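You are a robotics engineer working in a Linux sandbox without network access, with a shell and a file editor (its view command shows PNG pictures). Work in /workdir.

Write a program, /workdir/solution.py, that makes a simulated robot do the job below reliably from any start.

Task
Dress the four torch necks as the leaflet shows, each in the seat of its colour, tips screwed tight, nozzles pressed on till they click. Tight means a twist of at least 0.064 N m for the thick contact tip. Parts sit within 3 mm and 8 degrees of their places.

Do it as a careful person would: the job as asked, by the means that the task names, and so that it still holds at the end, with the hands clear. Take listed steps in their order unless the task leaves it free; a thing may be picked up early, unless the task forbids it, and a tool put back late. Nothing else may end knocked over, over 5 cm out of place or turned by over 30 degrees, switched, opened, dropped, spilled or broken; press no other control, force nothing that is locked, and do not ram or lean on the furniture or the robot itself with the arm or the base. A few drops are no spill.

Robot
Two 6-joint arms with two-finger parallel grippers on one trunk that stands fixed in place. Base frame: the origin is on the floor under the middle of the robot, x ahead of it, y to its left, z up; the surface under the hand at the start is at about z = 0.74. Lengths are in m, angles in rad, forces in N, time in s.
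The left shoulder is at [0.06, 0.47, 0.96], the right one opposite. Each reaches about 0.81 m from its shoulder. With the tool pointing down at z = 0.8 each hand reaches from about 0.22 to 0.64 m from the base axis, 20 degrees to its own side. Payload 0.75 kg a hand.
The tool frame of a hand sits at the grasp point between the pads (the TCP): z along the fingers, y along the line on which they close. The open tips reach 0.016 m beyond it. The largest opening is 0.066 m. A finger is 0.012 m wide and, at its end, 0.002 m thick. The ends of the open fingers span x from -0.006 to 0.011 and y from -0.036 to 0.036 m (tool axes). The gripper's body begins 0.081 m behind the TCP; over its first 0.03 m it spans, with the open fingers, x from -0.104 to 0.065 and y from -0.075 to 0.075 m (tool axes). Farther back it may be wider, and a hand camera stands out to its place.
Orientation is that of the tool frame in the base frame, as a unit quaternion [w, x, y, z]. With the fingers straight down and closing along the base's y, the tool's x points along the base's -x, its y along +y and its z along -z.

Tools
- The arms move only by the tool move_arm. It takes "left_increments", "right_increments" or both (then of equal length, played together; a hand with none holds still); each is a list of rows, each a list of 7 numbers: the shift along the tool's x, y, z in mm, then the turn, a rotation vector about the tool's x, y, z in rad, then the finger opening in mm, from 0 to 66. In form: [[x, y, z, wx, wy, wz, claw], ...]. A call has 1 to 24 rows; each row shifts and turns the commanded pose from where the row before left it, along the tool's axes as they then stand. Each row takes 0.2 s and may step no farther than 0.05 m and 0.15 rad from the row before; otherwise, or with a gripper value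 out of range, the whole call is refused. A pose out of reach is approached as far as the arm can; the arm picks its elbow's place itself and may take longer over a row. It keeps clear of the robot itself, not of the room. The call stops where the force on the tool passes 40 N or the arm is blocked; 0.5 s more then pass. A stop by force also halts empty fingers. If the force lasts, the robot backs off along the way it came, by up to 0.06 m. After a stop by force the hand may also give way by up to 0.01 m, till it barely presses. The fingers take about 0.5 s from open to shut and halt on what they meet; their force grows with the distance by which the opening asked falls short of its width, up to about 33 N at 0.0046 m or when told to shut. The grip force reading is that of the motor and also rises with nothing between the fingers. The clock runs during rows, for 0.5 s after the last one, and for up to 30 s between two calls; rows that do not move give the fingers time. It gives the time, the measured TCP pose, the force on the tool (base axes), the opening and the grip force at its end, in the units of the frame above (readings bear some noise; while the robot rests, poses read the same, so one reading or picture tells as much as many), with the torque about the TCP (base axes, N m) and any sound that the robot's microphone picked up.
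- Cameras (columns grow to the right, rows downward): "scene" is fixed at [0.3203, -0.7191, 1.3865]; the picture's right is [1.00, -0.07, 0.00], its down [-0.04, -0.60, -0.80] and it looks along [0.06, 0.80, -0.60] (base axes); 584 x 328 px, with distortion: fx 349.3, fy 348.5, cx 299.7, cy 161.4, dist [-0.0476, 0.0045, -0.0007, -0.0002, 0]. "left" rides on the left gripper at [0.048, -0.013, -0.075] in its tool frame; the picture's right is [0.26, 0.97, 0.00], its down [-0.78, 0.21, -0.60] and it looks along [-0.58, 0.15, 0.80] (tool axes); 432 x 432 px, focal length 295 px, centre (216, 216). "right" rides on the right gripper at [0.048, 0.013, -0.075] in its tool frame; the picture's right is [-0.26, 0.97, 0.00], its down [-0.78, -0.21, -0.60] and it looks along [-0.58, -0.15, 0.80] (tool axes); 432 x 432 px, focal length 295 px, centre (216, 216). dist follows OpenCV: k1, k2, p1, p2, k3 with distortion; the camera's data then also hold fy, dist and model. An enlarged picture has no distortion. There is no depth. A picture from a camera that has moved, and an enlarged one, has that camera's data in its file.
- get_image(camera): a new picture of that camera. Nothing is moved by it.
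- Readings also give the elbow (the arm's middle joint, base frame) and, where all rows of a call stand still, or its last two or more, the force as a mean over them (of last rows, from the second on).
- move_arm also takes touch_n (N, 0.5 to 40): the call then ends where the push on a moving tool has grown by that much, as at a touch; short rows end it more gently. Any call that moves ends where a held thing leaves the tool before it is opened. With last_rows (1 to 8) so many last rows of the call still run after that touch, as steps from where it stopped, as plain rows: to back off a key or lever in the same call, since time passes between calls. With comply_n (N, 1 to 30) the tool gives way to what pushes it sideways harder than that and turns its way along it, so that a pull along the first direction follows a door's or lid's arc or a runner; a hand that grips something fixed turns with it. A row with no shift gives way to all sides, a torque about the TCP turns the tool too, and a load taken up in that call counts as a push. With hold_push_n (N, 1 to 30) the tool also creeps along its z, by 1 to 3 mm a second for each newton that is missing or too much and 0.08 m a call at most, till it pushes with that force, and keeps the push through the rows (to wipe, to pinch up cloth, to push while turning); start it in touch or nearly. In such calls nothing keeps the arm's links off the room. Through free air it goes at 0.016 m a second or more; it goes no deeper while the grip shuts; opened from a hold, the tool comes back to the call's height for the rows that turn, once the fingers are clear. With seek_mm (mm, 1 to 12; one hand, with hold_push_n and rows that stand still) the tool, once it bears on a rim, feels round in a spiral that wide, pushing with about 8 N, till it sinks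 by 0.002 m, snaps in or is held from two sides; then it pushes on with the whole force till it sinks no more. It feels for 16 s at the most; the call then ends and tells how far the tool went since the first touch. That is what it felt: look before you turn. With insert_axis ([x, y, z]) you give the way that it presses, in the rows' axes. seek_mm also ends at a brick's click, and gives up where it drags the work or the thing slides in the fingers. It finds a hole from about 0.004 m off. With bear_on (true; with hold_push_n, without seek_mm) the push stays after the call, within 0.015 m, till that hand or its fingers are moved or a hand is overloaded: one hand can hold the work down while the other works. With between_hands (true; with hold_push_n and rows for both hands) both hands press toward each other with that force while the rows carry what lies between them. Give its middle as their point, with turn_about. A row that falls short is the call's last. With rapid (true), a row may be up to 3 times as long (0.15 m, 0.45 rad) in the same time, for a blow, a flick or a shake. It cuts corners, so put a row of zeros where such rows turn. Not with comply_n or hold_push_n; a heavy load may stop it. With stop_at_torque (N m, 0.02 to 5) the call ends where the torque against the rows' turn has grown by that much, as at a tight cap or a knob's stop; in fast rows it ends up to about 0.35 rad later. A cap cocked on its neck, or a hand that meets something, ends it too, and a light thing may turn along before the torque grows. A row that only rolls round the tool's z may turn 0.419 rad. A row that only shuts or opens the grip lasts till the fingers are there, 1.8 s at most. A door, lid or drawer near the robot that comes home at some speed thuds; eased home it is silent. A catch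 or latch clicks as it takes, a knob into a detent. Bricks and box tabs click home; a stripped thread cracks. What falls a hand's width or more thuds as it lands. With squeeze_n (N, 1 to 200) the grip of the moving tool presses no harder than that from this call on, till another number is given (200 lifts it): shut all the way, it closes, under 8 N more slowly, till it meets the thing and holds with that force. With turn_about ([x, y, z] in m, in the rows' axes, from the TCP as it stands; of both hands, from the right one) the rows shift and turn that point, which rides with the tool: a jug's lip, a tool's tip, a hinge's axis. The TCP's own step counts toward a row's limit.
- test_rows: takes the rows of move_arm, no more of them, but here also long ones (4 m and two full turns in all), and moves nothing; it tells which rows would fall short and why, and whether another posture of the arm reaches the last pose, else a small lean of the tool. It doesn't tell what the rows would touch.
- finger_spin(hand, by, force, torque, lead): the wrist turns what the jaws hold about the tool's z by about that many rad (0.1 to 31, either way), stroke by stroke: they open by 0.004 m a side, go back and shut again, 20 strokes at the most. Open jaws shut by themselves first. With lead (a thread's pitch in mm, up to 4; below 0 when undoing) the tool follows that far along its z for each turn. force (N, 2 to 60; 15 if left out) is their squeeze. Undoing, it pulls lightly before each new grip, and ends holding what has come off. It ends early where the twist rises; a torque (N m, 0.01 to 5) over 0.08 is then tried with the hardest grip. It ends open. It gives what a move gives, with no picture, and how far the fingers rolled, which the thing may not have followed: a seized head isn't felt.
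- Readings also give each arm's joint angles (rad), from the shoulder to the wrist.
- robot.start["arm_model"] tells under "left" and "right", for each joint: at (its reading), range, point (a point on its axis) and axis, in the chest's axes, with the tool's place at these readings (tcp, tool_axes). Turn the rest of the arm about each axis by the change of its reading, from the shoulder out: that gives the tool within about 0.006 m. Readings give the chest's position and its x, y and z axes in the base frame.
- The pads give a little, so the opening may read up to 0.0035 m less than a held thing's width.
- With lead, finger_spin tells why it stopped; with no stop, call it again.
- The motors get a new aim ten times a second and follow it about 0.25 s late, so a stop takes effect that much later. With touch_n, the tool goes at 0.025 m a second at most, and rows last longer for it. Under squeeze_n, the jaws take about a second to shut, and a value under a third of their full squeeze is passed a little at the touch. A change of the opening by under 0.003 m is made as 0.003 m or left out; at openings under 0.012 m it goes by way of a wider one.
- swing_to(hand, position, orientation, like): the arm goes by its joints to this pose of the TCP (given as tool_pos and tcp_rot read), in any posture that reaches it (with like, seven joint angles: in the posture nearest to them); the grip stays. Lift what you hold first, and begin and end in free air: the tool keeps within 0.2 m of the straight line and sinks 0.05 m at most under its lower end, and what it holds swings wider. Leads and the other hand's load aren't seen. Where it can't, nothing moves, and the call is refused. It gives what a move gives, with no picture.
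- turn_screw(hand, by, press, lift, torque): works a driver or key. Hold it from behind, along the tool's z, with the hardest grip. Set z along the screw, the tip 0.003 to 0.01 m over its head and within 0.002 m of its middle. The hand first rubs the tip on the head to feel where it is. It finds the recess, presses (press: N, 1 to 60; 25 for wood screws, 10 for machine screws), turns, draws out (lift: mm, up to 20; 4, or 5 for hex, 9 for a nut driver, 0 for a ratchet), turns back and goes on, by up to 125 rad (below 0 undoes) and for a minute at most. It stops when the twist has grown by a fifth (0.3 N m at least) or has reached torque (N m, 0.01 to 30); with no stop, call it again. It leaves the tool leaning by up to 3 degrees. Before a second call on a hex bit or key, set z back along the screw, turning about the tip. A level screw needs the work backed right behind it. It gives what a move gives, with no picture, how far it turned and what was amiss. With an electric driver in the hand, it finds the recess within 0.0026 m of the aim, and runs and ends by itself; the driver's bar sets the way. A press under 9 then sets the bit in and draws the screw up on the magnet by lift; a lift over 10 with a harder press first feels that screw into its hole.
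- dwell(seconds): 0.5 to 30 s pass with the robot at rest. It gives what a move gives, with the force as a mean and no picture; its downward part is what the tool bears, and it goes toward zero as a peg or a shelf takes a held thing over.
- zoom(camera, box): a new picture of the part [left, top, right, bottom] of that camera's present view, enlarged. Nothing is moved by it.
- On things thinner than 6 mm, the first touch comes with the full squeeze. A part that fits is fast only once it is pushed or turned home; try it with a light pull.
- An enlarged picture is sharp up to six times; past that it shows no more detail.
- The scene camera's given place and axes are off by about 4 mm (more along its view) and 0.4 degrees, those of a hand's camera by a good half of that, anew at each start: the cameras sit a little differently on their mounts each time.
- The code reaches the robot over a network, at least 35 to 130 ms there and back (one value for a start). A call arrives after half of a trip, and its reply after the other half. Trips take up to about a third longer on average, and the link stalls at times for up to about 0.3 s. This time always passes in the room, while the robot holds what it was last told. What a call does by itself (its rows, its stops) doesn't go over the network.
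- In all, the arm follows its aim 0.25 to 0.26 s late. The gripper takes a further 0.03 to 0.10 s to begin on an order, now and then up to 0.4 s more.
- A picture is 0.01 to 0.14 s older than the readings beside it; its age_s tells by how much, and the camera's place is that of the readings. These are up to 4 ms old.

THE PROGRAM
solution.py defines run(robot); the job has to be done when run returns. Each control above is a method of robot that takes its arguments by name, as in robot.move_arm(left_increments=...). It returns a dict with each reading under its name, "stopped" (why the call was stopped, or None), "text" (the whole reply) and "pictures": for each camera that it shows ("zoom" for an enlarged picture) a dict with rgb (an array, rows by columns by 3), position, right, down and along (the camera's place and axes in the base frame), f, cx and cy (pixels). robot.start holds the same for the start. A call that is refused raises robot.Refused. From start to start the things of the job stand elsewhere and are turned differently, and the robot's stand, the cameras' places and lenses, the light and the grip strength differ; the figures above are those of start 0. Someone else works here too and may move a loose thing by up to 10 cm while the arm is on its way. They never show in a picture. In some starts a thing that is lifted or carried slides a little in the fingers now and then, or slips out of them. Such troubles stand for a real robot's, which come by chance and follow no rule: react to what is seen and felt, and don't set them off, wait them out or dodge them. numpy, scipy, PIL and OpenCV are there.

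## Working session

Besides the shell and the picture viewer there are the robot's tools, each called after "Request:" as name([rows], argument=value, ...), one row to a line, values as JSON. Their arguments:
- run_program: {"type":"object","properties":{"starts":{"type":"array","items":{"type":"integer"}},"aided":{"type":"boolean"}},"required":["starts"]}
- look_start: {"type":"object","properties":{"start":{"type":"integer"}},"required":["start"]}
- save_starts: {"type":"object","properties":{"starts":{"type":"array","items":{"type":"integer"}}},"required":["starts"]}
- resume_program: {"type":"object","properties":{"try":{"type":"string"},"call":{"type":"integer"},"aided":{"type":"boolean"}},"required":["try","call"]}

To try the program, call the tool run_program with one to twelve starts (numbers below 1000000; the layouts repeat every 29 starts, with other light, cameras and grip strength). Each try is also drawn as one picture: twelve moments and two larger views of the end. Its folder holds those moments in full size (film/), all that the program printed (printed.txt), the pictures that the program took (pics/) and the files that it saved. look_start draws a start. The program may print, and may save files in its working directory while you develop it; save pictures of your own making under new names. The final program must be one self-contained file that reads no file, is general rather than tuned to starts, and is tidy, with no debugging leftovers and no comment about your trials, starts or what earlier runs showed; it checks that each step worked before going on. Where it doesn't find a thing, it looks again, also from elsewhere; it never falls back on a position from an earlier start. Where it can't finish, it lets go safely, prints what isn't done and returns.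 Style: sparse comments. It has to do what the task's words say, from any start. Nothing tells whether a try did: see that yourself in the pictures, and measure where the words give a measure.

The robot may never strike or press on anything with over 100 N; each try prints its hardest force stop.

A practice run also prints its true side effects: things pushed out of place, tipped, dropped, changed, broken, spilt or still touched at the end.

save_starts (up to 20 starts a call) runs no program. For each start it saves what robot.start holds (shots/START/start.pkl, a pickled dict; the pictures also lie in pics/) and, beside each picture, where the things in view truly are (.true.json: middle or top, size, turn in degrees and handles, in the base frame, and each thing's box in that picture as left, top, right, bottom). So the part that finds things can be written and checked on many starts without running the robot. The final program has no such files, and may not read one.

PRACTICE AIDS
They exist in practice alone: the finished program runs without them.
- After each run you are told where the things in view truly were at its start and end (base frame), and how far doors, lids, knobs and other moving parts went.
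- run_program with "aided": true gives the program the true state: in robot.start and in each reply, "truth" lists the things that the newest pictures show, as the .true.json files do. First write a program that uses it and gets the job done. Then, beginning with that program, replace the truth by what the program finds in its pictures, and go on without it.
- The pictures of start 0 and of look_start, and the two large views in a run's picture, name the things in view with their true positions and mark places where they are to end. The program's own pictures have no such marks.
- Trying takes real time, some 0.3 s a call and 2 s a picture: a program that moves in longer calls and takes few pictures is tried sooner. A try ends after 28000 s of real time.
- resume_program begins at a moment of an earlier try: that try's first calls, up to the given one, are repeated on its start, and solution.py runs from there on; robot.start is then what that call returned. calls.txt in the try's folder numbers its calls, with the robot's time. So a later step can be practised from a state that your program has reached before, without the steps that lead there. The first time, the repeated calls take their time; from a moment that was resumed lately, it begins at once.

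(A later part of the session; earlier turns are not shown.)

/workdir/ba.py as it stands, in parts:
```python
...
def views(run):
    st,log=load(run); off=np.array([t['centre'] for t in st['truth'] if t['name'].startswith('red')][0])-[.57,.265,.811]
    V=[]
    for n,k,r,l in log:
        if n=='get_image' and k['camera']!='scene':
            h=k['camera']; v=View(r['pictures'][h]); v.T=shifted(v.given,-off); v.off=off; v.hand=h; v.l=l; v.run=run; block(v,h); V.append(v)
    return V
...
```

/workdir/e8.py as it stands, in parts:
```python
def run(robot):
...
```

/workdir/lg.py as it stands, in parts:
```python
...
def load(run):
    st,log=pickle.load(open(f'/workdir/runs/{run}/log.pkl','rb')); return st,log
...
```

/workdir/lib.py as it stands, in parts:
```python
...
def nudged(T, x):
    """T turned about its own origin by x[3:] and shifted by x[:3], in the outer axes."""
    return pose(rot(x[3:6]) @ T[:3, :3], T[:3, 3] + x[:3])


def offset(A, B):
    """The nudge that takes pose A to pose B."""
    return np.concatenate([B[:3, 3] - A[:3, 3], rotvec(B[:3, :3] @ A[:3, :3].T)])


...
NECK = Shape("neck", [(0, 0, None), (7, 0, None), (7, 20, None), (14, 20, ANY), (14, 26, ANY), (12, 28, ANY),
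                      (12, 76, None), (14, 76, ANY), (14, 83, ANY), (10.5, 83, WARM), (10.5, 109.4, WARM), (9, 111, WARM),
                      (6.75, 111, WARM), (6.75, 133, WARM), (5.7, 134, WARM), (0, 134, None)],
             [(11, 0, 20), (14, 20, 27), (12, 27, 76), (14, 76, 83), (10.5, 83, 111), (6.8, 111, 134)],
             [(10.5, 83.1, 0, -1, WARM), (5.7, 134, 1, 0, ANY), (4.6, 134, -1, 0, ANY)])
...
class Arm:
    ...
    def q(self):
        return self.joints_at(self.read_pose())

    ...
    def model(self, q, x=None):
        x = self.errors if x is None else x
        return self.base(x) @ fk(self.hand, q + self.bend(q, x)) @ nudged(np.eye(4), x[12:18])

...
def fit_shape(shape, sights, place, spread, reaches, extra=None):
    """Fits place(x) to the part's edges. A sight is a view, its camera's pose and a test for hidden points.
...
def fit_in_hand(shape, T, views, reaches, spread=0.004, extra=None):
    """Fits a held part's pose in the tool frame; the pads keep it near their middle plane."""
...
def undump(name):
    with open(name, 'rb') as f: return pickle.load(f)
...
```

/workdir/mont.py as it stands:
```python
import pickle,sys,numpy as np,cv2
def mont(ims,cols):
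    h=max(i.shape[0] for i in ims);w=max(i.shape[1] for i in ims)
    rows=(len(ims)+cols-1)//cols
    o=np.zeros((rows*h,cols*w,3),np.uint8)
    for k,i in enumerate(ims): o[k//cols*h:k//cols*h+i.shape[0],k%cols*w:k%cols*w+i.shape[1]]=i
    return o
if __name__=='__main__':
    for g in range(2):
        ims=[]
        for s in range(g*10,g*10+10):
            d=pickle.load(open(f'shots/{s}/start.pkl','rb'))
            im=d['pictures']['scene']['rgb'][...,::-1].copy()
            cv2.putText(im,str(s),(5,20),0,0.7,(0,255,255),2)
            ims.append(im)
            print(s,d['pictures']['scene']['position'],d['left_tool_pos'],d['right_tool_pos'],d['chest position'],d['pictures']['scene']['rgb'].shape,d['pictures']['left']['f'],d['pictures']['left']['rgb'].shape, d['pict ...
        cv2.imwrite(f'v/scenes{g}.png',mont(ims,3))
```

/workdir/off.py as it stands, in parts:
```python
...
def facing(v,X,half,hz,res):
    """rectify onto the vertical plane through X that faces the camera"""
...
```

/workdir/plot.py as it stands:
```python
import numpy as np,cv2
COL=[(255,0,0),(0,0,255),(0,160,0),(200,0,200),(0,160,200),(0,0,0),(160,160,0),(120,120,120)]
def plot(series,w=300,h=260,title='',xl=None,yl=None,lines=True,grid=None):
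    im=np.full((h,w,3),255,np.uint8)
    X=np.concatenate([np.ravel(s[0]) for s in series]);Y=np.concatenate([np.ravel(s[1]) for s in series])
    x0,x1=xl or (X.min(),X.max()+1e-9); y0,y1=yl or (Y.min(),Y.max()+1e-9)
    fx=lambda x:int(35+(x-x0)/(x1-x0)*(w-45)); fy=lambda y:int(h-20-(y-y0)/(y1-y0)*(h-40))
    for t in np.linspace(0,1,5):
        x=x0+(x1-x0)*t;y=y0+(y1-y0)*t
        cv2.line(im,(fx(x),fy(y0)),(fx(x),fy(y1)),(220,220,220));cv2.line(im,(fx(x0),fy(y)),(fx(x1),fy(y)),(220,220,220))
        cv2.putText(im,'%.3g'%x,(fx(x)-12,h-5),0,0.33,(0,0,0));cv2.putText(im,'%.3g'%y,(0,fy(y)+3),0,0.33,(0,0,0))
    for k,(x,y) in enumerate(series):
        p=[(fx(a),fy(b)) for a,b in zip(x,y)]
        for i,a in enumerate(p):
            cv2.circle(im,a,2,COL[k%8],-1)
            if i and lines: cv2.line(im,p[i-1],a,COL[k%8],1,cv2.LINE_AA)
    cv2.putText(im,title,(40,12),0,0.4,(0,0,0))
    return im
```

```bash
cd /workdir; python - <<'E'
exec(open('off.py').read()); exec(open('x1.py').read())
S=undump('runs/010_start0/s1.pkl'); V=undump('runs/010_start0/views.pkl'); L=S['L']
vs=[v for v in V if v.hand=='left'][-2:]; rs=[v for v in V if v.hand=='right'][-4:]
for v in vs: v.arm=L
T,sh,n=fit_in_hand(NECK,L.held.T,vs,(3,1.5,0.7,0.4)); W=L.model(vs[0].q)@T
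sights=[(v,v.T,(lambda X,e:np.zeros(len(X),bool))) for v in rs[::2]+rs[1::2]+vs]
P,sh,n=fit_shape(NECK,sights,lambda x:nudged(W,x),[.003]*3+[.03]*3,(2,1,.5,.3)); print(offset(W,P)*1e3,sh,P)
ims=[]
for v in rs[1::2]:
    ims.append(facing(v,P[:3,3],0.016,(P[2,3]-0.004,P[2,3]+0.032),7e-5)); d=P[:3,3]-v.T[:3,3]; print(np.degrees(np.arctan2(d[1],d[0])),d)
cv2.imwrite('v/a.png',mont(ims,3))
from plot import plot
ims=[]
for run in('011_start0','011_start2'):
  for rec in pickle.load(open(f'runs/{run}/id.pkl','rb')):
    c=np.degrees([r[0] for r in rec]); q=np.degrees([r[1] for r in rec]); out=[]
    for j in range(6):
        best=[]
        for h in np.arange(0,0.9,0.04):
            e=q[:,j]-c[:,j]; 
            for m in np.median(e)+np.arange(-.3,.3,.03):
                pred=np.clip(q[:-1,j],c[1:,j]+m-h,c[1:,j]+m+h); best.append((np.std(q[1:,j]-pred),h,m))
        out.append('h%.2f m%.2f s%.2f(%.2f)'%(min(best)[1],min(best)[2],min(best)[0],np.std(e)))
        if run[-1]=='0':
            m=min(best)[2]; ims.append(plot([(c[1:,j]+m-q[:-1,j],q[1:,j]-q[:-1,j])],230,200,'j%d'%j,(-2,2),(-2,2),False))
    print(out)
cv2.imwrite('v/b.png',mont(ims,6))
E
```

```text
[  0.4587  -1.6887   0.2425 -17.2674  -5.325   28.7339] 0.36674816625916873 [[ 0.9995 -0.0321 -0.0014 -0.1715]
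 [ 0.032   0.999  -0.0327  0.1015]
 [ 0.0025  0.0326  0.9995  0.8469]
 [ 0.      0.      0.      1.    ]]
89.67594435804685 [ 0.0009  0.1516 -0.0053]
134.21820832024656 [-0.1023  0.1052 -0.0271]
['h0.36 m0.04 s0.06(0.26)', 'h0.76 m0.51 s0.07(0.54)', 'h0.40 m0.12 s0.15(0.34)', 'h0.12 m-0.17 s0.27(0.29)', 'h0.12 m0.12 s0.20(0.22)', 'h0.20 m0.62 s0.26(0.29)']
['h0.36 m-0.09 s0.06(0.28)', 'h0.76 m0.69 s0.07(0.54)', 'h0.52 m-0.02 s0.12(0.36)', 'h0.16 m-0.22 s0.24(0.27)', 'h0.16 m0.12 s0.16(0.22)', 'h0.28 m0.35 s0.21(0.32)']
['h0.24 m0.10 s0.08(0.20)', 'h0.76 m0.65 s0.07(0.54)', 'h0.48 m-0.36 s0.13(0.38)', 'h0.08 m0.14 s0.29(0.30)', 'h0.12 m0.28 s0.21(0.24)', 'h0.24 m-0.34 s0.26(0.33)']
['h0.28 m-0.11 s0.07(0.23)', 'h0.84 m0.66 s0.08(0.57)', 'h0.48 m-0.25 s0.12(0.35)', 'h0.16 m0.65 s0.27(0.32)', 'h0.12 m0.19 s0.15(0.18)', 'h0.28 m-0.07 s0.24(0.32)']
```

View /workdir/v/a.png

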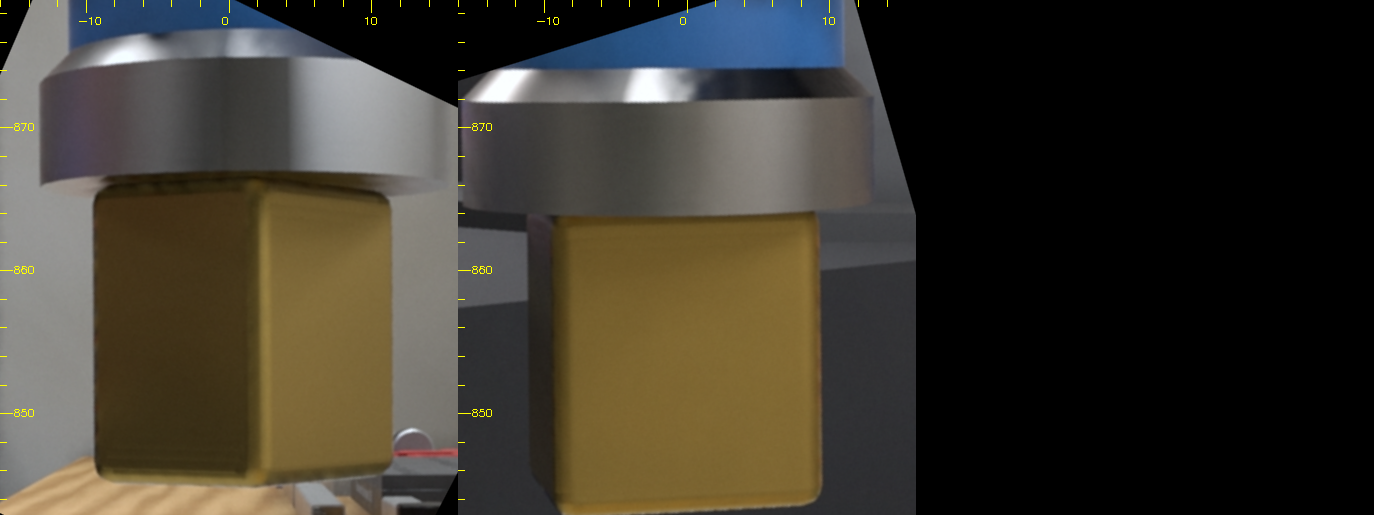

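View /workdir/v/b.png

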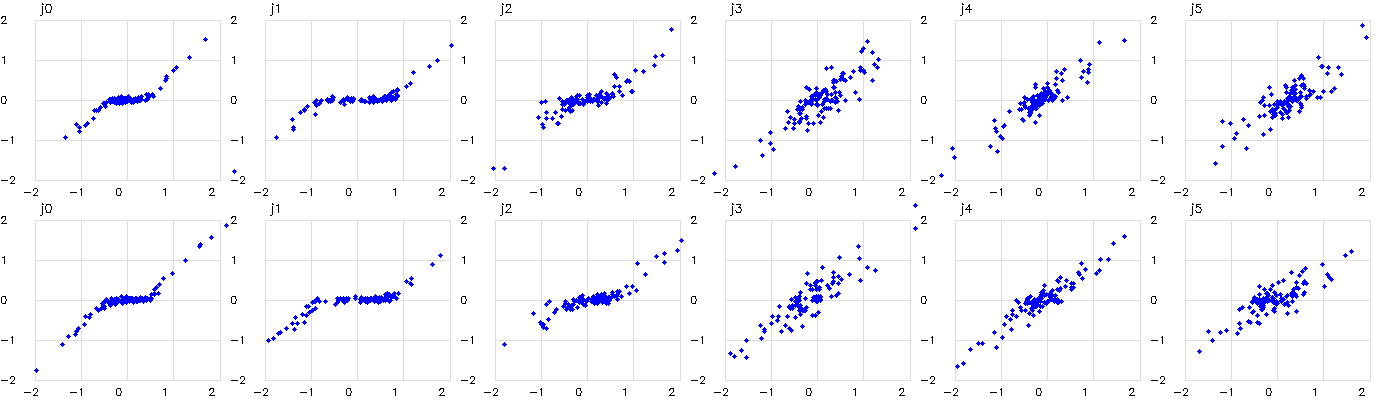

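```bash
cd /workdir; ls; wc -l src/*.py x1.py off.py; cat mk; cat src/kin.py
```

```text
__pycache__
ba.pkl
ba.py
ba2.py
cal.py
cal2.py
d007.pkl
e1.py
e2.py
e3.py
e4.py
e5.py
e6.py
e7.py
e8.py
fing.py
lg.py
lib.py
m.py
mk
mont.py
off.py
pics
plot.py
rect.py
runs
shots
solution.py
src
start0
t1.py
t2.py
v
x1.py
  186 src/arm.py
   68 src/bench.py
   45 src/dev.py
  121 src/kin.py
   64 src/parts.py
   42 src/plan.py
  166 src/shapes.py
  178 src/view.py
   57 src/world.py
  104 x1.py
   29 off.py
 1060 total
#!/bin/bash
cd /workdir
S=""; for m in kin view shapes world arm bench parts plan skills job; do [ -f src/$m.py ] && S="$S src/$m.py"; done
cat $S src/dev.py > lib.py
cat lib.py "$@" > solution.py; python -m py_compile solution.py
import numpy as np
import cv2
from scipy.spatial import ConvexHull
from scipy.spatial.transform import Rotation

HANDS = ("left", "right")
SIGN = {"left": np.array([-1, 1, 1, -1, 1, -1.0]), "right": np.ones(6)}
SHOULDER = {"left": np.array([0.06, 0.47, 0.96]), "right": np.array([0.06, -0.47, 0.96])}
Q_LOW = np.array([-3.05, -1.81, 0.04, -3.05, -1.83, -3.05])
Q_HIGH = np.array([3.05, 1.22, 3.10, 3.05, 2.19, 3.05])
ELBOW_X, UPPER, FORE, HAND = 0.0595, 0.3, 0.3, 0.1998
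EX, EY, EZ = np.eye(3)


def unit(v):
    return np.asarray(v, float) / np.linalg.norm(v)


def rot(v):
    return cv2.Rodrigues(np.asarray(v, float))[0]


def rotvec(R):
    v = np.array([R[2, 1] - R[1, 2], R[0, 2] - R[2, 0], R[1, 0] - R[0, 1]]) / 2
    s, c = np.sqrt(v @ v), (R[0, 0] + R[1, 1] + R[2, 2] - 1) / 2
    if c < -0.99:
        return Rotation.from_matrix(R).as_rotvec()
    return v * (np.arctan2(s, c) / s if s > 1e-9 else 1)


def ry(a):
    c, s = np.cos(a), np.sin(a)
    return np.array([[c, 0, s], [0, 1, 0], [-s, 0, c]])


def rz(a):
    c, s = np.cos(a), np.sin(a)
    return np.array([[c, -s, 0], [s, c, 0], [0, 0, 1]])


def wrap(a, period=2 * np.pi):
    return (a + period / 2) % period - period / 2


def pose(R=np.eye(3), p=(0, 0, 0)):
    T = np.eye(4)
    T[:3, :3], T[:3, 3] = R, p
    return T


def inv(T):
    return pose(T[:3, :3].T, -T[:3, :3].T @ T[:3, 3])


def apply(T, X):
    return np.asarray(X) @ T[:3, :3].T + T[:3, 3]


def shifted(T, d):
    return pose(T[:3, :3], T[:3, 3] + d)


def nudged(T, x):
    """T turned about its own origin by x[3:] and shifted by x[:3], in the outer axes."""
    return pose(rot(x[3:6]) @ T[:3, :3], T[:3, 3] + x[:3])


def offset(A, B):
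    """The nudge that takes pose A to pose B."""
    return np.concatenate([B[:3, 3] - A[:3, 3], rotvec(B[:3, :3] @ A[:3, :3].T)])


def chain(hand, q):
    """Frames after each joint, then the tool frame."""
    R, p, out = rz(q[0]), SHOULDER[hand], []
    out.append((R, p))
    R = R @ ry(q[1])
    out.append((R, p))
    p = p + R @ (ELBOW_X, 0, UPPER)
    R = R @ ry(q[2])
    out.append((R, p))
    p = p + R[:, 2] * FORE
    R = R @ rz(q[3])
    out.append((R, p))
    R = R @ ry(q[4])
    out.append((R, p))
    R = R @ rz(q[5])
    out.append((R, p))
    out.append((R, p + R[:, 2] * HAND))
    return out


def fk(hand, q):
    return pose(*chain(hand, q)[-1])


def ik_all(hand, T, slack=0.004):
    w = T[:3, 3] - T[:3, 2] * HAND - SHOULDER[hand]
    a = np.hypot(ELBOW_X, UPPER)
    d = np.linalg.norm(w)
    if not 0.12 < d < a + FORE - slack:
        return []
    bend = np.pi - np.arccos((a * a + FORE ** 2 - d * d) / (2 * a * FORE))
    lean = np.arctan2(ELBOW_X, UPPER)
    q0 = np.arctan2(w[1], w[0])
    q1 = np.arctan2(np.hypot(w[0], w[1]), w[2]) - np.arctan2(FORE * np.sin(bend), a + FORE * np.cos(bend)) - lean
    q2 = bend + lean
    W = (rz(q0) @ ry(q1 + q2)).T @ T[:3, :3]
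    q3, q4, q5 = np.arctan2(W[1, 2], W[0, 2]), np.arccos(np.clip(W[2, 2], -1, 1)), np.arctan2(W[2, 1], -W[2, 0])
    both = (np.array([q0, q1, q2, q3, q4, q5]), np.array([q0, q1, q2, wrap(q3 + np.pi), -q4, wrap(q5 + np.pi)]))
    return [q for q in both if np.all(q > Q_LOW) and np.all(q < Q_HIGH)]


def ik(hand, T, near, slack=0.004):
    qs = ik_all(hand, T, slack)
    return min(qs, key=lambda q: np.abs(q - near).sum()) if qs else None


def aim(azimuth, tilt, roll=0.0):
    """Tool axes: fingers down, leaned by tilt toward the azimuth, then rolled about their own length."""
    return rz(azimuth) @ ry(np.pi - tilt) @ rz(roll)
```

```bash
cd /workdir; cat src/view.py src/shapes.py src/world.py
```

```text
BRIGHT, DARK, COLOURED, ANY, WARM = range(5)


class View:
    """A picture with its lens; T is the camera's pose, blocked marks pixels that show the own fingers."""

    def __init__(self, pic, T=None, gain=None):
        raw = np.asarray(pic["rgb"], np.float32)
        self.gain = self.grey_gain(raw) if gain is None else gain
        self.rgb = raw * self.gain
        self.h, self.w = raw.shape[:2]
        self.f = np.array([pic["f"], pic.get("fy", pic["f"])], float)
        self.c = np.array([pic["cx"], pic["cy"]], float)
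        self.dist = np.asarray(pic["dist"], float) if pic.get("dist") is not None else None
        axes = np.column_stack([pic["right"], pic["down"], pic["along"]])
        self.given = pose(Rotation.from_matrix(axes).as_matrix(), pic["position"])
        self.T = self.given if T is None else T
        self.blocked = np.zeros((self.h, self.w), np.uint8)

    @staticmethod
    def grey_gain(raw):
        px = raw[::3, ::3].reshape(-1, 3)
        px = px[(px.min(1) > 70) & (px.max(1) < 245) & (np.ptp(px, axis=1) < 0.25 * px.max(1))]
        if len(px) < 200:
            return np.ones(3, np.float32)
        return (1 / np.median(px / px.mean(1, keepdims=True), axis=0)).astype(np.float32)

    def project(self, X, T=None):
        T = self.T if T is None else T
        P = (np.asarray(X, float) - T[:3, 3]) @ T[:3, :3]
        xy = P[..., :2] / np.maximum(P[..., 2:], 1e-3)
        if self.dist is not None:
            k1, k2, p1, p2, k3 = self.dist
            x, y = np.clip(xy[..., 0], -2, 2), np.clip(xy[..., 1], -2, 2)
            r2 = x * x + y * y
            g = 1 + r2 * (k1 + r2 * (k2 + r2 * k3))
            xy = np.stack([x * g + 2 * p1 * x * y + p2 * (r2 + 2 * x * x),
                           y * g + p1 * (r2 + 2 * y * y) + 2 * p2 * x * y], -1)
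        return xy * self.f + self.c

    def rays(self, uv):
        uv = np.asarray(uv, float)
        xy = (uv - self.c) / self.f
        if self.dist is not None:
            xy = cv2.undistortPoints(xy.reshape(-1, 1, 2), np.eye(3), self.dist).reshape(uv.shape)
        return np.concatenate([xy, np.ones_like(xy[..., :1])], -1) @ self.T[:3, :3].T

    def on_plane(self, uv, z):
        d = self.rays(uv)
        return self.T[:3, 3] + d * (z - self.T[2, 3]) / np.minimum(d[..., 2:], -1e-3)

    def depth(self, X):
        return (np.asarray(X) - self.T[:3, 3]) @ self.T[:3, 2]

    def sample(self, img, uv, border=cv2.BORDER_REPLICATE):
        m = np.clip(uv - 0.5, -1e4, 1e4).astype(np.float32).reshape(len(uv), -1, 2)
        out = cv2.remap(img, m, None, cv2.INTER_LINEAR, borderMode=border)
        return out.reshape(uv.shape[:-1] + img.shape[2:])

    def block(self, X):
        hull = cv2.convexHull(np.clip(self.project(X), -2e4, 2e4).astype(np.int32))
        cv2.fillConvexPoly(self.blocked, hull, 1)
        cv2.polylines(self.blocked, [hull], True, 1, int(self.f[0] / 60) + 1)

    def free(self, uv, masked=True):
        u, v = uv[..., 0], uv[..., 1]
        inside = (u > 2) & (v > 2) & (u < self.w - 2) & (v < self.h - 2)
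        if not masked:
            return inside
        return inside & (self.blocked[np.clip(v, 0, self.h - 1).astype(int), np.clip(u, 0, self.w - 1).astype(int)] == 0)

    def find_edges(self, E, reach, T=None, masked=True):
        """Looks across each model edge point for the picture's edge: indices, places, normals."""
        X, tangent, out, kind = E[:, :3], E[:, 3:6], E[:, 6:9], E[:, 9]
        uv = self.project(X, T)
        along = self.project(X + 1e-4 * tangent, T) - uv
        along /= np.linalg.norm(along, axis=1, keepdims=True) + 1e-12
        normal = np.column_stack([along[:, 1], -along[:, 0]])
        normal *= np.where(((self.project(X + 1e-4 * out, T) - uv) * normal).sum(1) < 0, -1, 1)[:, None]
        idx = np.flatnonzero(self.free(uv, masked))
        if not len(idx):
            return idx, np.zeros((0, 2)), np.zeros((0, 2))
        uv, along, normal, kind = uv[idx], along[idx], normal[idx], kind[idx, None]
        s = np.arange(-np.ceil(reach) - 2.5, np.ceil(reach) + 2.6, 0.5)
        grid = (uv[:, None, None] + s[None, :, None, None] * normal[:, None, None]
                + np.array([-1.2, 0, 1.2])[None, None, :, None] * along[:, None, None])
        p = self.sample(self.rgb, grid).mean(2)
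        p = np.concatenate([p, np.ptp(p, axis=2, keepdims=True)], 2)
        g = (p[:, :-4] + p[:, 1:-3] - p[:, 3:-1] - p[:, 4:]) / 3
        s = s[2:-2]
        lum = g[..., :3].mean(2)
        g = np.select([kind == BRIGHT, kind == DARK, kind == COLOURED, kind == WARM],
                      [lum, -lum, g[..., 3], g[..., 0] - g[..., 2]], np.sqrt((g[..., :3] ** 2).mean(2)))
        peak = (g[:, 1:-1] >= g[:, :-2]) & (g[:, 1:-1] > g[:, 2:])
        score = peak * np.sqrt(np.maximum(g[:, 1:-1], 0)) * np.exp(-0.5 * (s[1:-1] / reach) ** 2)
        k = score.argmax(1) + 1
        rows = np.arange(len(k))
        a, b, c = g[rows, k - 1], g[rows, k], g[rows, k + 1]
        found = uv + (s[k] + 0.25 * (a - c) / np.minimum(a - 2 * b + c, -1e-6))[:, None] * normal
        ok = (score.max(1) > 0) & (b > 3.5) & self.free(found, masked)
        return idx[ok], found[ok], normal[ok]


def edge_rows(X, tangent, out, kind):
    E = np.empty((len(X), 10))
    E[:, :3], E[:, 3:6], E[:, 6:9], E[:, 9] = X, tangent, out, kind
    return E


def moved(T, E):
    R = T[:3, :3].T
    return np.column_stack([apply(T, E[:, :3]), E[:, 3:6] @ R, E[:, 6:9] @ R, E[:, 9]])


def line_edge(a, b, out, kind, n):
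    a, b = np.asarray(a, float), np.asarray(b, float)
    return edge_rows(a + np.outer((np.arange(n) + 0.8) / (n + 0.6), b - a), unit(b - a), out, kind)


def circle_edge(centre, r, kind, n, way=1):
    a = (np.arange(n) + 0.5) * 2 * np.pi / n
    e = np.column_stack([np.cos(a), np.sin(a), 0 * a])
    return edge_rows(centre + r * e, np.cross(EZ, e), way * e, kind)


def rect_edge(centre, hx, hy, kind, nx, ny):
    c = np.asarray(centre, float)
    return np.vstack([line_edge(c + (s * hx, -hy, 0), c + (s * hx, hy, 0), s * EX, kind, ny) for s in (-1, 1)]
                     + [line_edge(c + (-hx, s * hy, 0), c + (hx, s * hy, 0), s * EY, kind, nx) for s in (-1, 1)])


def box_outline(lo, hi, eye, kind, counts, foot=True):
    """The outline of an axis-parallel box as seen from eye."""
    ends, out = np.array([lo, hi], float), []
    facing = np.array([eye < ends[0], eye > ends[1]])
    for k in range(3):
        i, j = (k + 1) % 3, (k + 2) % 3
        for si in (0, 1):
            for sj in (0, 1):
                if facing[si, i] != facing[sj, j]:
                    a, b, n = np.zeros(3), np.zeros(3), np.zeros(3)
                    a[[i, j, k]] = ends[si, i], ends[sj, j], ends[0, k]
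                    b[[i, j, k]] = ends[si, i], ends[sj, j], ends[1, k]
                    n[[i, j]] = 2 * si - 1, 2 * sj - 1
                    if foot or n[2] >= 0:
                        out.append(line_edge(a, b, n, kind, counts[k]))
    return np.vstack(out) if out else np.zeros((0, 10))


def behind_box(X, eye, lo, hi):
    d = X - eye
    d = np.where(np.abs(d) < 1e-9, 1e-9, d)
    t = np.sort(np.stack([(np.add(lo, 5e-4) - eye) / d, (np.subtract(hi, 5e-4) - eye) / d]), axis=0)
    return np.maximum(t[0].max(-1), 0) < np.minimum(t[1].min(-1), 1)


def behind_post(X, eye, xy, r, z0, z1):
    d = X - eye
    dz = np.where(np.abs(d[..., 2]) < 1e-9, 1e-9, d[..., 2])
    ta, tb = (z0 - eye[2]) / dz, (z1 - eye[2]) / dz
    lo, hi = np.maximum(np.minimum(ta, tb), 0), np.minimum(np.maximum(ta, tb), 1)
    e = np.asarray(xy) - eye[:2]
    t = np.clip(d[..., :2] @ e / np.maximum((d[..., :2] ** 2).sum(-1), 1e-12), lo, np.maximum(lo, hi))
    return (lo < hi) & (np.linalg.norm(t[..., None] * d[..., :2] - e, axis=-1) < r)


def solve(residuals, x, sigma, x0, scale, steps=4, plain=False):
    """Robust Gauss-Newton with a Gaussian prior; gives x, the residuals and the information."""
    x, sigma = np.array(x, float), np.asarray(sigma, float)
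    for _ in range(steps):
        r = residuals(x)
        J = np.column_stack([(residuals(x + 1e-6 * e) - r) / 1e-6 for e in np.eye(len(x))])
        w = np.ones(len(r)) / scale ** 2 / (1 if plain else (1 + (r / scale) ** 2) ** 2)
        H = J.T @ (J * w[:, None])
        x -= np.linalg.solve(H + np.diag(sigma ** -2), J.T @ (w * r) + (x - x0) / sigma ** 2)
    return x, residuals(x), H


# The world frame has the base's heights, its origin under the middle of the rail and y along the rail.
TABLE = 0.74
RAIL_TOP = 0.7715
RAIL = np.array([(-0.035, -0.145, TABLE), (0.035, 0.145, RAIL_TOP)])
TIP_REST = np.array([(-0.1289, -0.0949, TABLE), (-0.1011, 0.0949, 0.7516)])
HOLDER = np.array([(-0.1997, 0.2176, TABLE), (0.0797, 0.2725, 0.7628)])
SEATS = np.array([(0, 0.072 * (1.5 - i), RAIL_TOP) for i in range(4)])
LABELS = SEATS + (-0.0254, 0, 0.0006)


def fixture_edges(eye):
    E = [box_outline(*TIP_REST, eye, COLOURED, (6, 24, 3)), box_outline(*HOLDER, eye, DARK, (24, 6, 3), False),
         rect_edge((0, 0, RAIL_TOP), *RAIL[1, :2], ANY, 8, 20)]
    for i in range(4):
        E += [rect_edge(LABELS[i], 0.0076, 0.0201, DARK, 3, 7), rect_edge(LABELS[i], 0.0057, 0.0182, BRIGHT, 3, 7),
              rect_edge(SEATS[i], 0.0075, 0.0097, DARK, 4, 4),
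              circle_edge(np.array((-0.115, 0.048 * (1.5 - i), TIP_REST[1, 2])), 0.004, DARK, 10)]
    return np.vstack(E)


class Shape:
    """A body of revolution about z, with the origin at its lower end. Sizes are given in mm.

    profile: corners (r, z, look of the face that follows), round the section with the body on the left;
    posts: cylinders (r, z0, z1) that enclose it; marks: circles (r, z, outward r, outward z, look) on its faces.
    """

    def __init__(self, name, profile, posts, marks=()):
        self.name = name
        self.corners = 1e-3 * np.array([p[:2] for p in profile], float)
        self.looks = [p[2] for p in profile]
        self.posts = 1e-3 * np.array(posts, float)
        self.marks = marks
        self.radius, self.length = self.corners.max(0)
        d = np.roll(self.corners, -1, 0) - self.corners
        self.normals = np.column_stack([d[:, 1], -d[:, 0]]) / np.linalg.norm(d, axis=1)[:, None]
        section = np.zeros((int(self.length * 1e4) + 12, int(self.radius * 1e4) + 12), np.uint8)
        cv2.fillPoly(section, [np.round(self.corners * 1e4 + (0, 5)).astype(np.int32)], 1)
        self.section = cv2.erode(section, np.ones((5, 5), np.uint8))
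        self.shell = np.vstack([circle_edge(z * EZ, r, 0, 12)[:, :3] for r, z0, z1 in self.posts
                                for z in np.linspace(z0, z1, int((z1 - z0) / 0.009) + 2)])

    def distance(self, P):
        rho, z = np.hypot(P[..., 0], P[..., 1]), P[..., 2]
        out = np.inf
        for r, z0, z1 in self.posts:
            a, b = rho - r, np.maximum(z0 - z, z - z1)
            out = np.minimum(out, np.hypot(np.maximum(a, 0), np.maximum(b, 0)) + np.minimum(np.maximum(a, b), 0))
        return out

    def hides(self, X, eye):
        d = eye - X
        steps = np.arange(0.001, np.hypot(self.length, 2 * self.radius), 0.001)
        P = X[:, None] + steps[:, None] * (d / np.linalg.norm(d, axis=1)[:, None])[:, None]
        rows = np.clip(P[..., 2] * 1e4 + 5, 0, len(self.section) - 1).astype(int)
        cols = np.minimum(np.hypot(P[..., 0], P[..., 1]) * 1e4, self.section.shape[1] - 1).astype(int)
        return self.section[rows, cols].any(1)

    def edges(self, eye, pitch):
        """The outline and the marks as seen from eye, in the body's frame."""
        E, far, side = [np.zeros((0, 10))], max(np.hypot(eye[0], eye[1]), 1e-6), np.arctan2(eye[1], eye[0])

        def ring(r, z, out, look):
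            C = circle_edge(z * EZ, r, look, max(8, int(2 * np.pi * r / pitch)))
            radial = C[:, 6:9].copy()
            C[:, 6:9] = out[0] * radial + out[1] * EZ
            return C, lambda n: ((n[0] * radial + n[1] * EZ) * (eye - C[:, :3])).sum(1) > 0

        for k, ((r, z), n, look) in enumerate(zip(self.corners, self.normals, self.looks)):
            (r1, z1), before = self.corners[(k + 1) % len(self.corners)], self.normals[k - 1]
            if look is not None and n[0] > 0.5 and z1 - z > 0.003:
                c = (r - (eye[2] - z) * n[1] / n[0]) / far
                for a in (side - np.arccos(c), side + np.arccos(c)) if abs(c) < 0.97 else ():
                    e = rz(a)[:, 0]
                    E.append(line_edge(r * e + z * EZ, r1 * e + z1 * EZ, e, look, int((z1 - z) / pitch) + 1))
            if look is not None and r > 0.002 and before[0] * n[1] - before[1] * n[0] > 0.3:
                C, facing = ring(r, z, before + n, look)
                E.append(C[facing(before) != facing(n)])
        for r, z, dr, dz, look in self.marks:
            C, facing = ring(1e-3 * r, 1e-3 * z, (dr, dz), look)
            E.append(C[facing((abs(dz), abs(dr)))])
        E = np.vstack(E)
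        return E[~self.hides(E[:, :3], eye)]


NECK = Shape("neck", [(0, 0, None), (7, 0, None), (7, 20, None), (14, 20, ANY), (14, 26, ANY), (12, 28, ANY),
                      (12, 76, None), (14, 76, ANY), (14, 83, ANY), (10.5, 83, WARM), (10.5, 109.4, WARM), (9, 111, WARM),
                      (6.75, 111, WARM), (6.75, 133, WARM), (5.7, 134, WARM), (0, 134, None)],
             [(11, 0, 20), (14, 20, 27), (12, 27, 76), (14, 76, 83), (10.5, 83, 111), (6.8, 111, 134)],
             [(10.5, 83.1, 0, -1, WARM), (5.7, 134, 1, 0, ANY), (4.6, 134, -1, 0, ANY)])
RING = Shape("ring", [(11.6, 0, WARM), (14.4, 0, WARM), (14.8, 0.4, WARM), (14.8, 9.4, WARM), (14.4, 9.8, WARM),
                      (11.6, 9.8, None), (10.85, 9, WARM), (10.85, 0.8, WARM)], [(14.8, 0, 10)])
DIFFUSER = Shape("diffuser", [(7.9, 0, ANY), (9.6, 0, ANY), (10.1, 0.5, ANY), (10.1, 18.3, BRIGHT), (9.6, 18.8, BRIGHT),
                              (7.9, 18.8, None), (7.1, 18, BRIGHT), (7.1, 0.8, None)], [(10.1, 0, 19)],
                 [(10.1, 18.4, 1, 0, BRIGHT), (7.3, 18.3, -1, 0, BRIGHT)])
TIP = Shape("tip", [(0, 0, None), (2.8, 0, WARM), (3.6, 1.5, WARM), (3.6, 8.5, None), (6.05, 8.5, WARM), (6.05, 26.3, WARM),
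                    (3.5, 34.4, WARM), (0, 34.4, None)], [(3.8, 0, 8.5), (6.05, 8.5, 28), (5, 28, 34.4)])
NOZZLE = Shape("nozzle", [(11.7, 0, None), (13.8, 0, ANY), (13.8, 45.5, WARM), (10, 67.4, WARM), (7.5, 67.4, None),
                          (10.9, 45.5, None), (10.9, 0.8, None)], [(13.8, 0, 52), (12.3, 52, 67.4)],
               [(13.8, 45.5, 0, -1, WARM)])


# A finger's cross-sections in the tool frame: z, the range of x, the range of y beyond half the opening.
FINGER = 1e-3 * np.array([(16, -1.6, 8.4, 0, 2.2), (-20, -14, 17, 3.4, 18.5), (-38, -25, 27, 5.2, 27), (-52, -29, 30, 6.5, 28),
                          (-70, -21, 21, 7, 28)])
# Boxes of the right gripper's body: slide, camera, bracket, wrist.
BODY = 1e-3 * np.array([[(-25, -76, -100), (25, 76, -70)], [(25, 0, -92), (62, 27, -68)],
                        [(-105, -26, -130), (-25, 26, -81)], [(-36, -32, -215), (28, 32, -100)]])


def finger_corners(opening, side, sections=FINGER):
    return np.array([(x, side * (opening / 2 + y), z) for z, x0, x1, y0, y1 in sections for x in (x0, x1) for y in (y0, y1)])


def finger_edges(opening):
    E = []
    for s in (-1, 1):
        a, b, c, d, e = 1e-3 * np.array([(8, 0, 16.1), (-1.2, 0, 16.1), (-21.1, 5.4, -40), (8.9, 3.4, 14), (16, 17.5, -20)]) \
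            * (1, s, 1) + (0, s * opening / 2, 0)
        E += [line_edge(a, b, (0, -s, 1), DARK, 8), line_edge(b, c, (-1, -s, 0), DARK, 24),
              line_edge(d, e, (1, 0.3 * s, 0.5), DARK, 18)]
    return np.vstack(E)


def grid(*ranges):
    """Points on the faces of a box, given as (from, to, largest step) for each axis."""
    axes = [np.linspace(a, b, int(np.ceil(abs(b - a) / step)) + 1) for a, b, step in ranges]
    P = np.stack(np.meshgrid(*axes, indexing="ij"), -1)
    skin = np.ones(P.shape[:3], bool)
    skin[1:-1, 1:-1, 1:-1] = False
    return P[skin]


def finger_shell():
    P = []
    for z in 1e-3 * np.array([16, 13, 9, 5, 0, -6, -13, -20, -28, -36, -44, -52, -61]):
        x0, x1, y0, y1 = (np.interp(-z, -FINGER[:, 0], FINGER[:, k]) for k in (1, 2, 3, 4))
        step = 0.0052 if z > -0.001 else 0.011
        xs, ys = np.linspace(x0, x1, int((x1 - x0) / step) + 2), np.linspace(y0, y1, int((y1 - y0) / step) + 2)
        P += [(x, y, z) for x in xs for y in ys if x in (x0, x1) or y in (y0, y1)]
    return np.array(P)


FINGER_SHELL = finger_shell()
FINGER_PLANES = ConvexHull(finger_corners(0, 1)).equations
BODY_SHELL = np.vstack([grid(*[(a, b, 0.024 if lo[2] < -0.2 else 0.014) for a, b in zip(lo, hi)]) for lo, hi in BODY])


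def gripper_shell(hand, opening):
    """Points on the gripper in the tool frame, and the room that each is to keep."""
    finger = FINGER_SHELL + opening / 2 * EY
    P = np.vstack([finger, finger * (1, -1, 1), BODY_SHELL * (1, 1 if hand == "right" else -1, 1)])
    return P, np.clip(0.06 * (0.016 - P[:, 2]), 0, 0.006)


def behind_fingers(X, eye, opening, margin=0.0006):
    hidden = np.zeros(len(X), bool)
    for side in (-1, 1):
        a, b = (P * (1, side, 1) - opening / 2 * EY for P in (eye, X))
        start = FINGER_PLANES[:, :3] @ a + FINGER_PLANES[:, 3] - margin
        slope = (b - a) @ FINGER_PLANES[:, :3].T
        t = -start / np.where(np.abs(slope) < 1e-12, 1e-12, slope)
        hidden |= np.where(slope < 0, t, 0).max(1) < np.where(slope >= 0, t, 1).min(1)
    return hidden


class Thing:
    """A part: T is its pose in the world, or in the tool frame while it is held."""

    def __init__(self, shape, T, colour=None):
        self.shape, self.T, self.colour = shape, T, colour
        self.placed = False

    @property
    def middle(self):
        return apply(self.T, self.shape.length / 2 * EZ)

    @property
    def upright(self):
        return self.T[2, 2] > 0.9


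def box_distance(X, lo, hi):
    d = np.maximum(lo - X, X - hi)
    return np.sqrt((np.maximum(d, 0) ** 2).sum(-1)) + np.minimum(d.max(-1), 0)


class World:
    def __init__(self):
        self.things = []
        self.boxes = [RAIL, TIP_REST, HOLDER]

    def gaps(self, X, skip=(), table=True, within=0.03):
        """The distance of each point from what stands on the table; exact up to within."""
        X = np.asarray(X)
        flat = X.reshape(-1, 3)
        out = np.minimum(flat[:, 2] - TABLE, within) if table else np.full(len(flat), within)
        low = np.flatnonzero(flat[:, 2] < 0.93 + within)
        P, d = flat[low], out[low]
        for lo, hi in self.boxes:
            i = np.flatnonzero(P[:, 2] < hi[2] + within)
            d[i] = np.minimum(d[i], box_distance(P[i], lo, hi))
        for t in self.things:
            if t not in skip:
                ends = apply(t.T, [(0, 0, 0), (0, 0, t.shape.length)])
                lo, hi = ends.min(0) - t.shape.radius - within, ends.max(0) + t.shape.radius + within
                i = np.flatnonzero((P[:, 1] > lo[1]) & (P[:, 1] < hi[1]) & (P[:, 0] > lo[0]) & (P[:, 0] < hi[0]) & (P[:, 2] < hi[2]))
                if len(i):
                    d[i] = np.minimum(d[i], t.shape.distance(apply(inv(t.T), P[i])))
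        out[low] = d
        return out.reshape(X.shape[:-1])

    def hidden(self, X, eye, skip=()):
        out = behind_box(X, eye, *RAIL) | behind_box(X, eye, *HOLDER) | behind_box(X, eye, *TIP_REST)
        for t in self.things:
            if t not in skip:
                A = inv(t.T)
                P, e = apply(A, X), apply(A, eye)
                for r, z0, z1 in t.shape.posts:
                    out |= behind_post(P, e, (0, 0), r + 0.0005, z0, z1)
        return out
```

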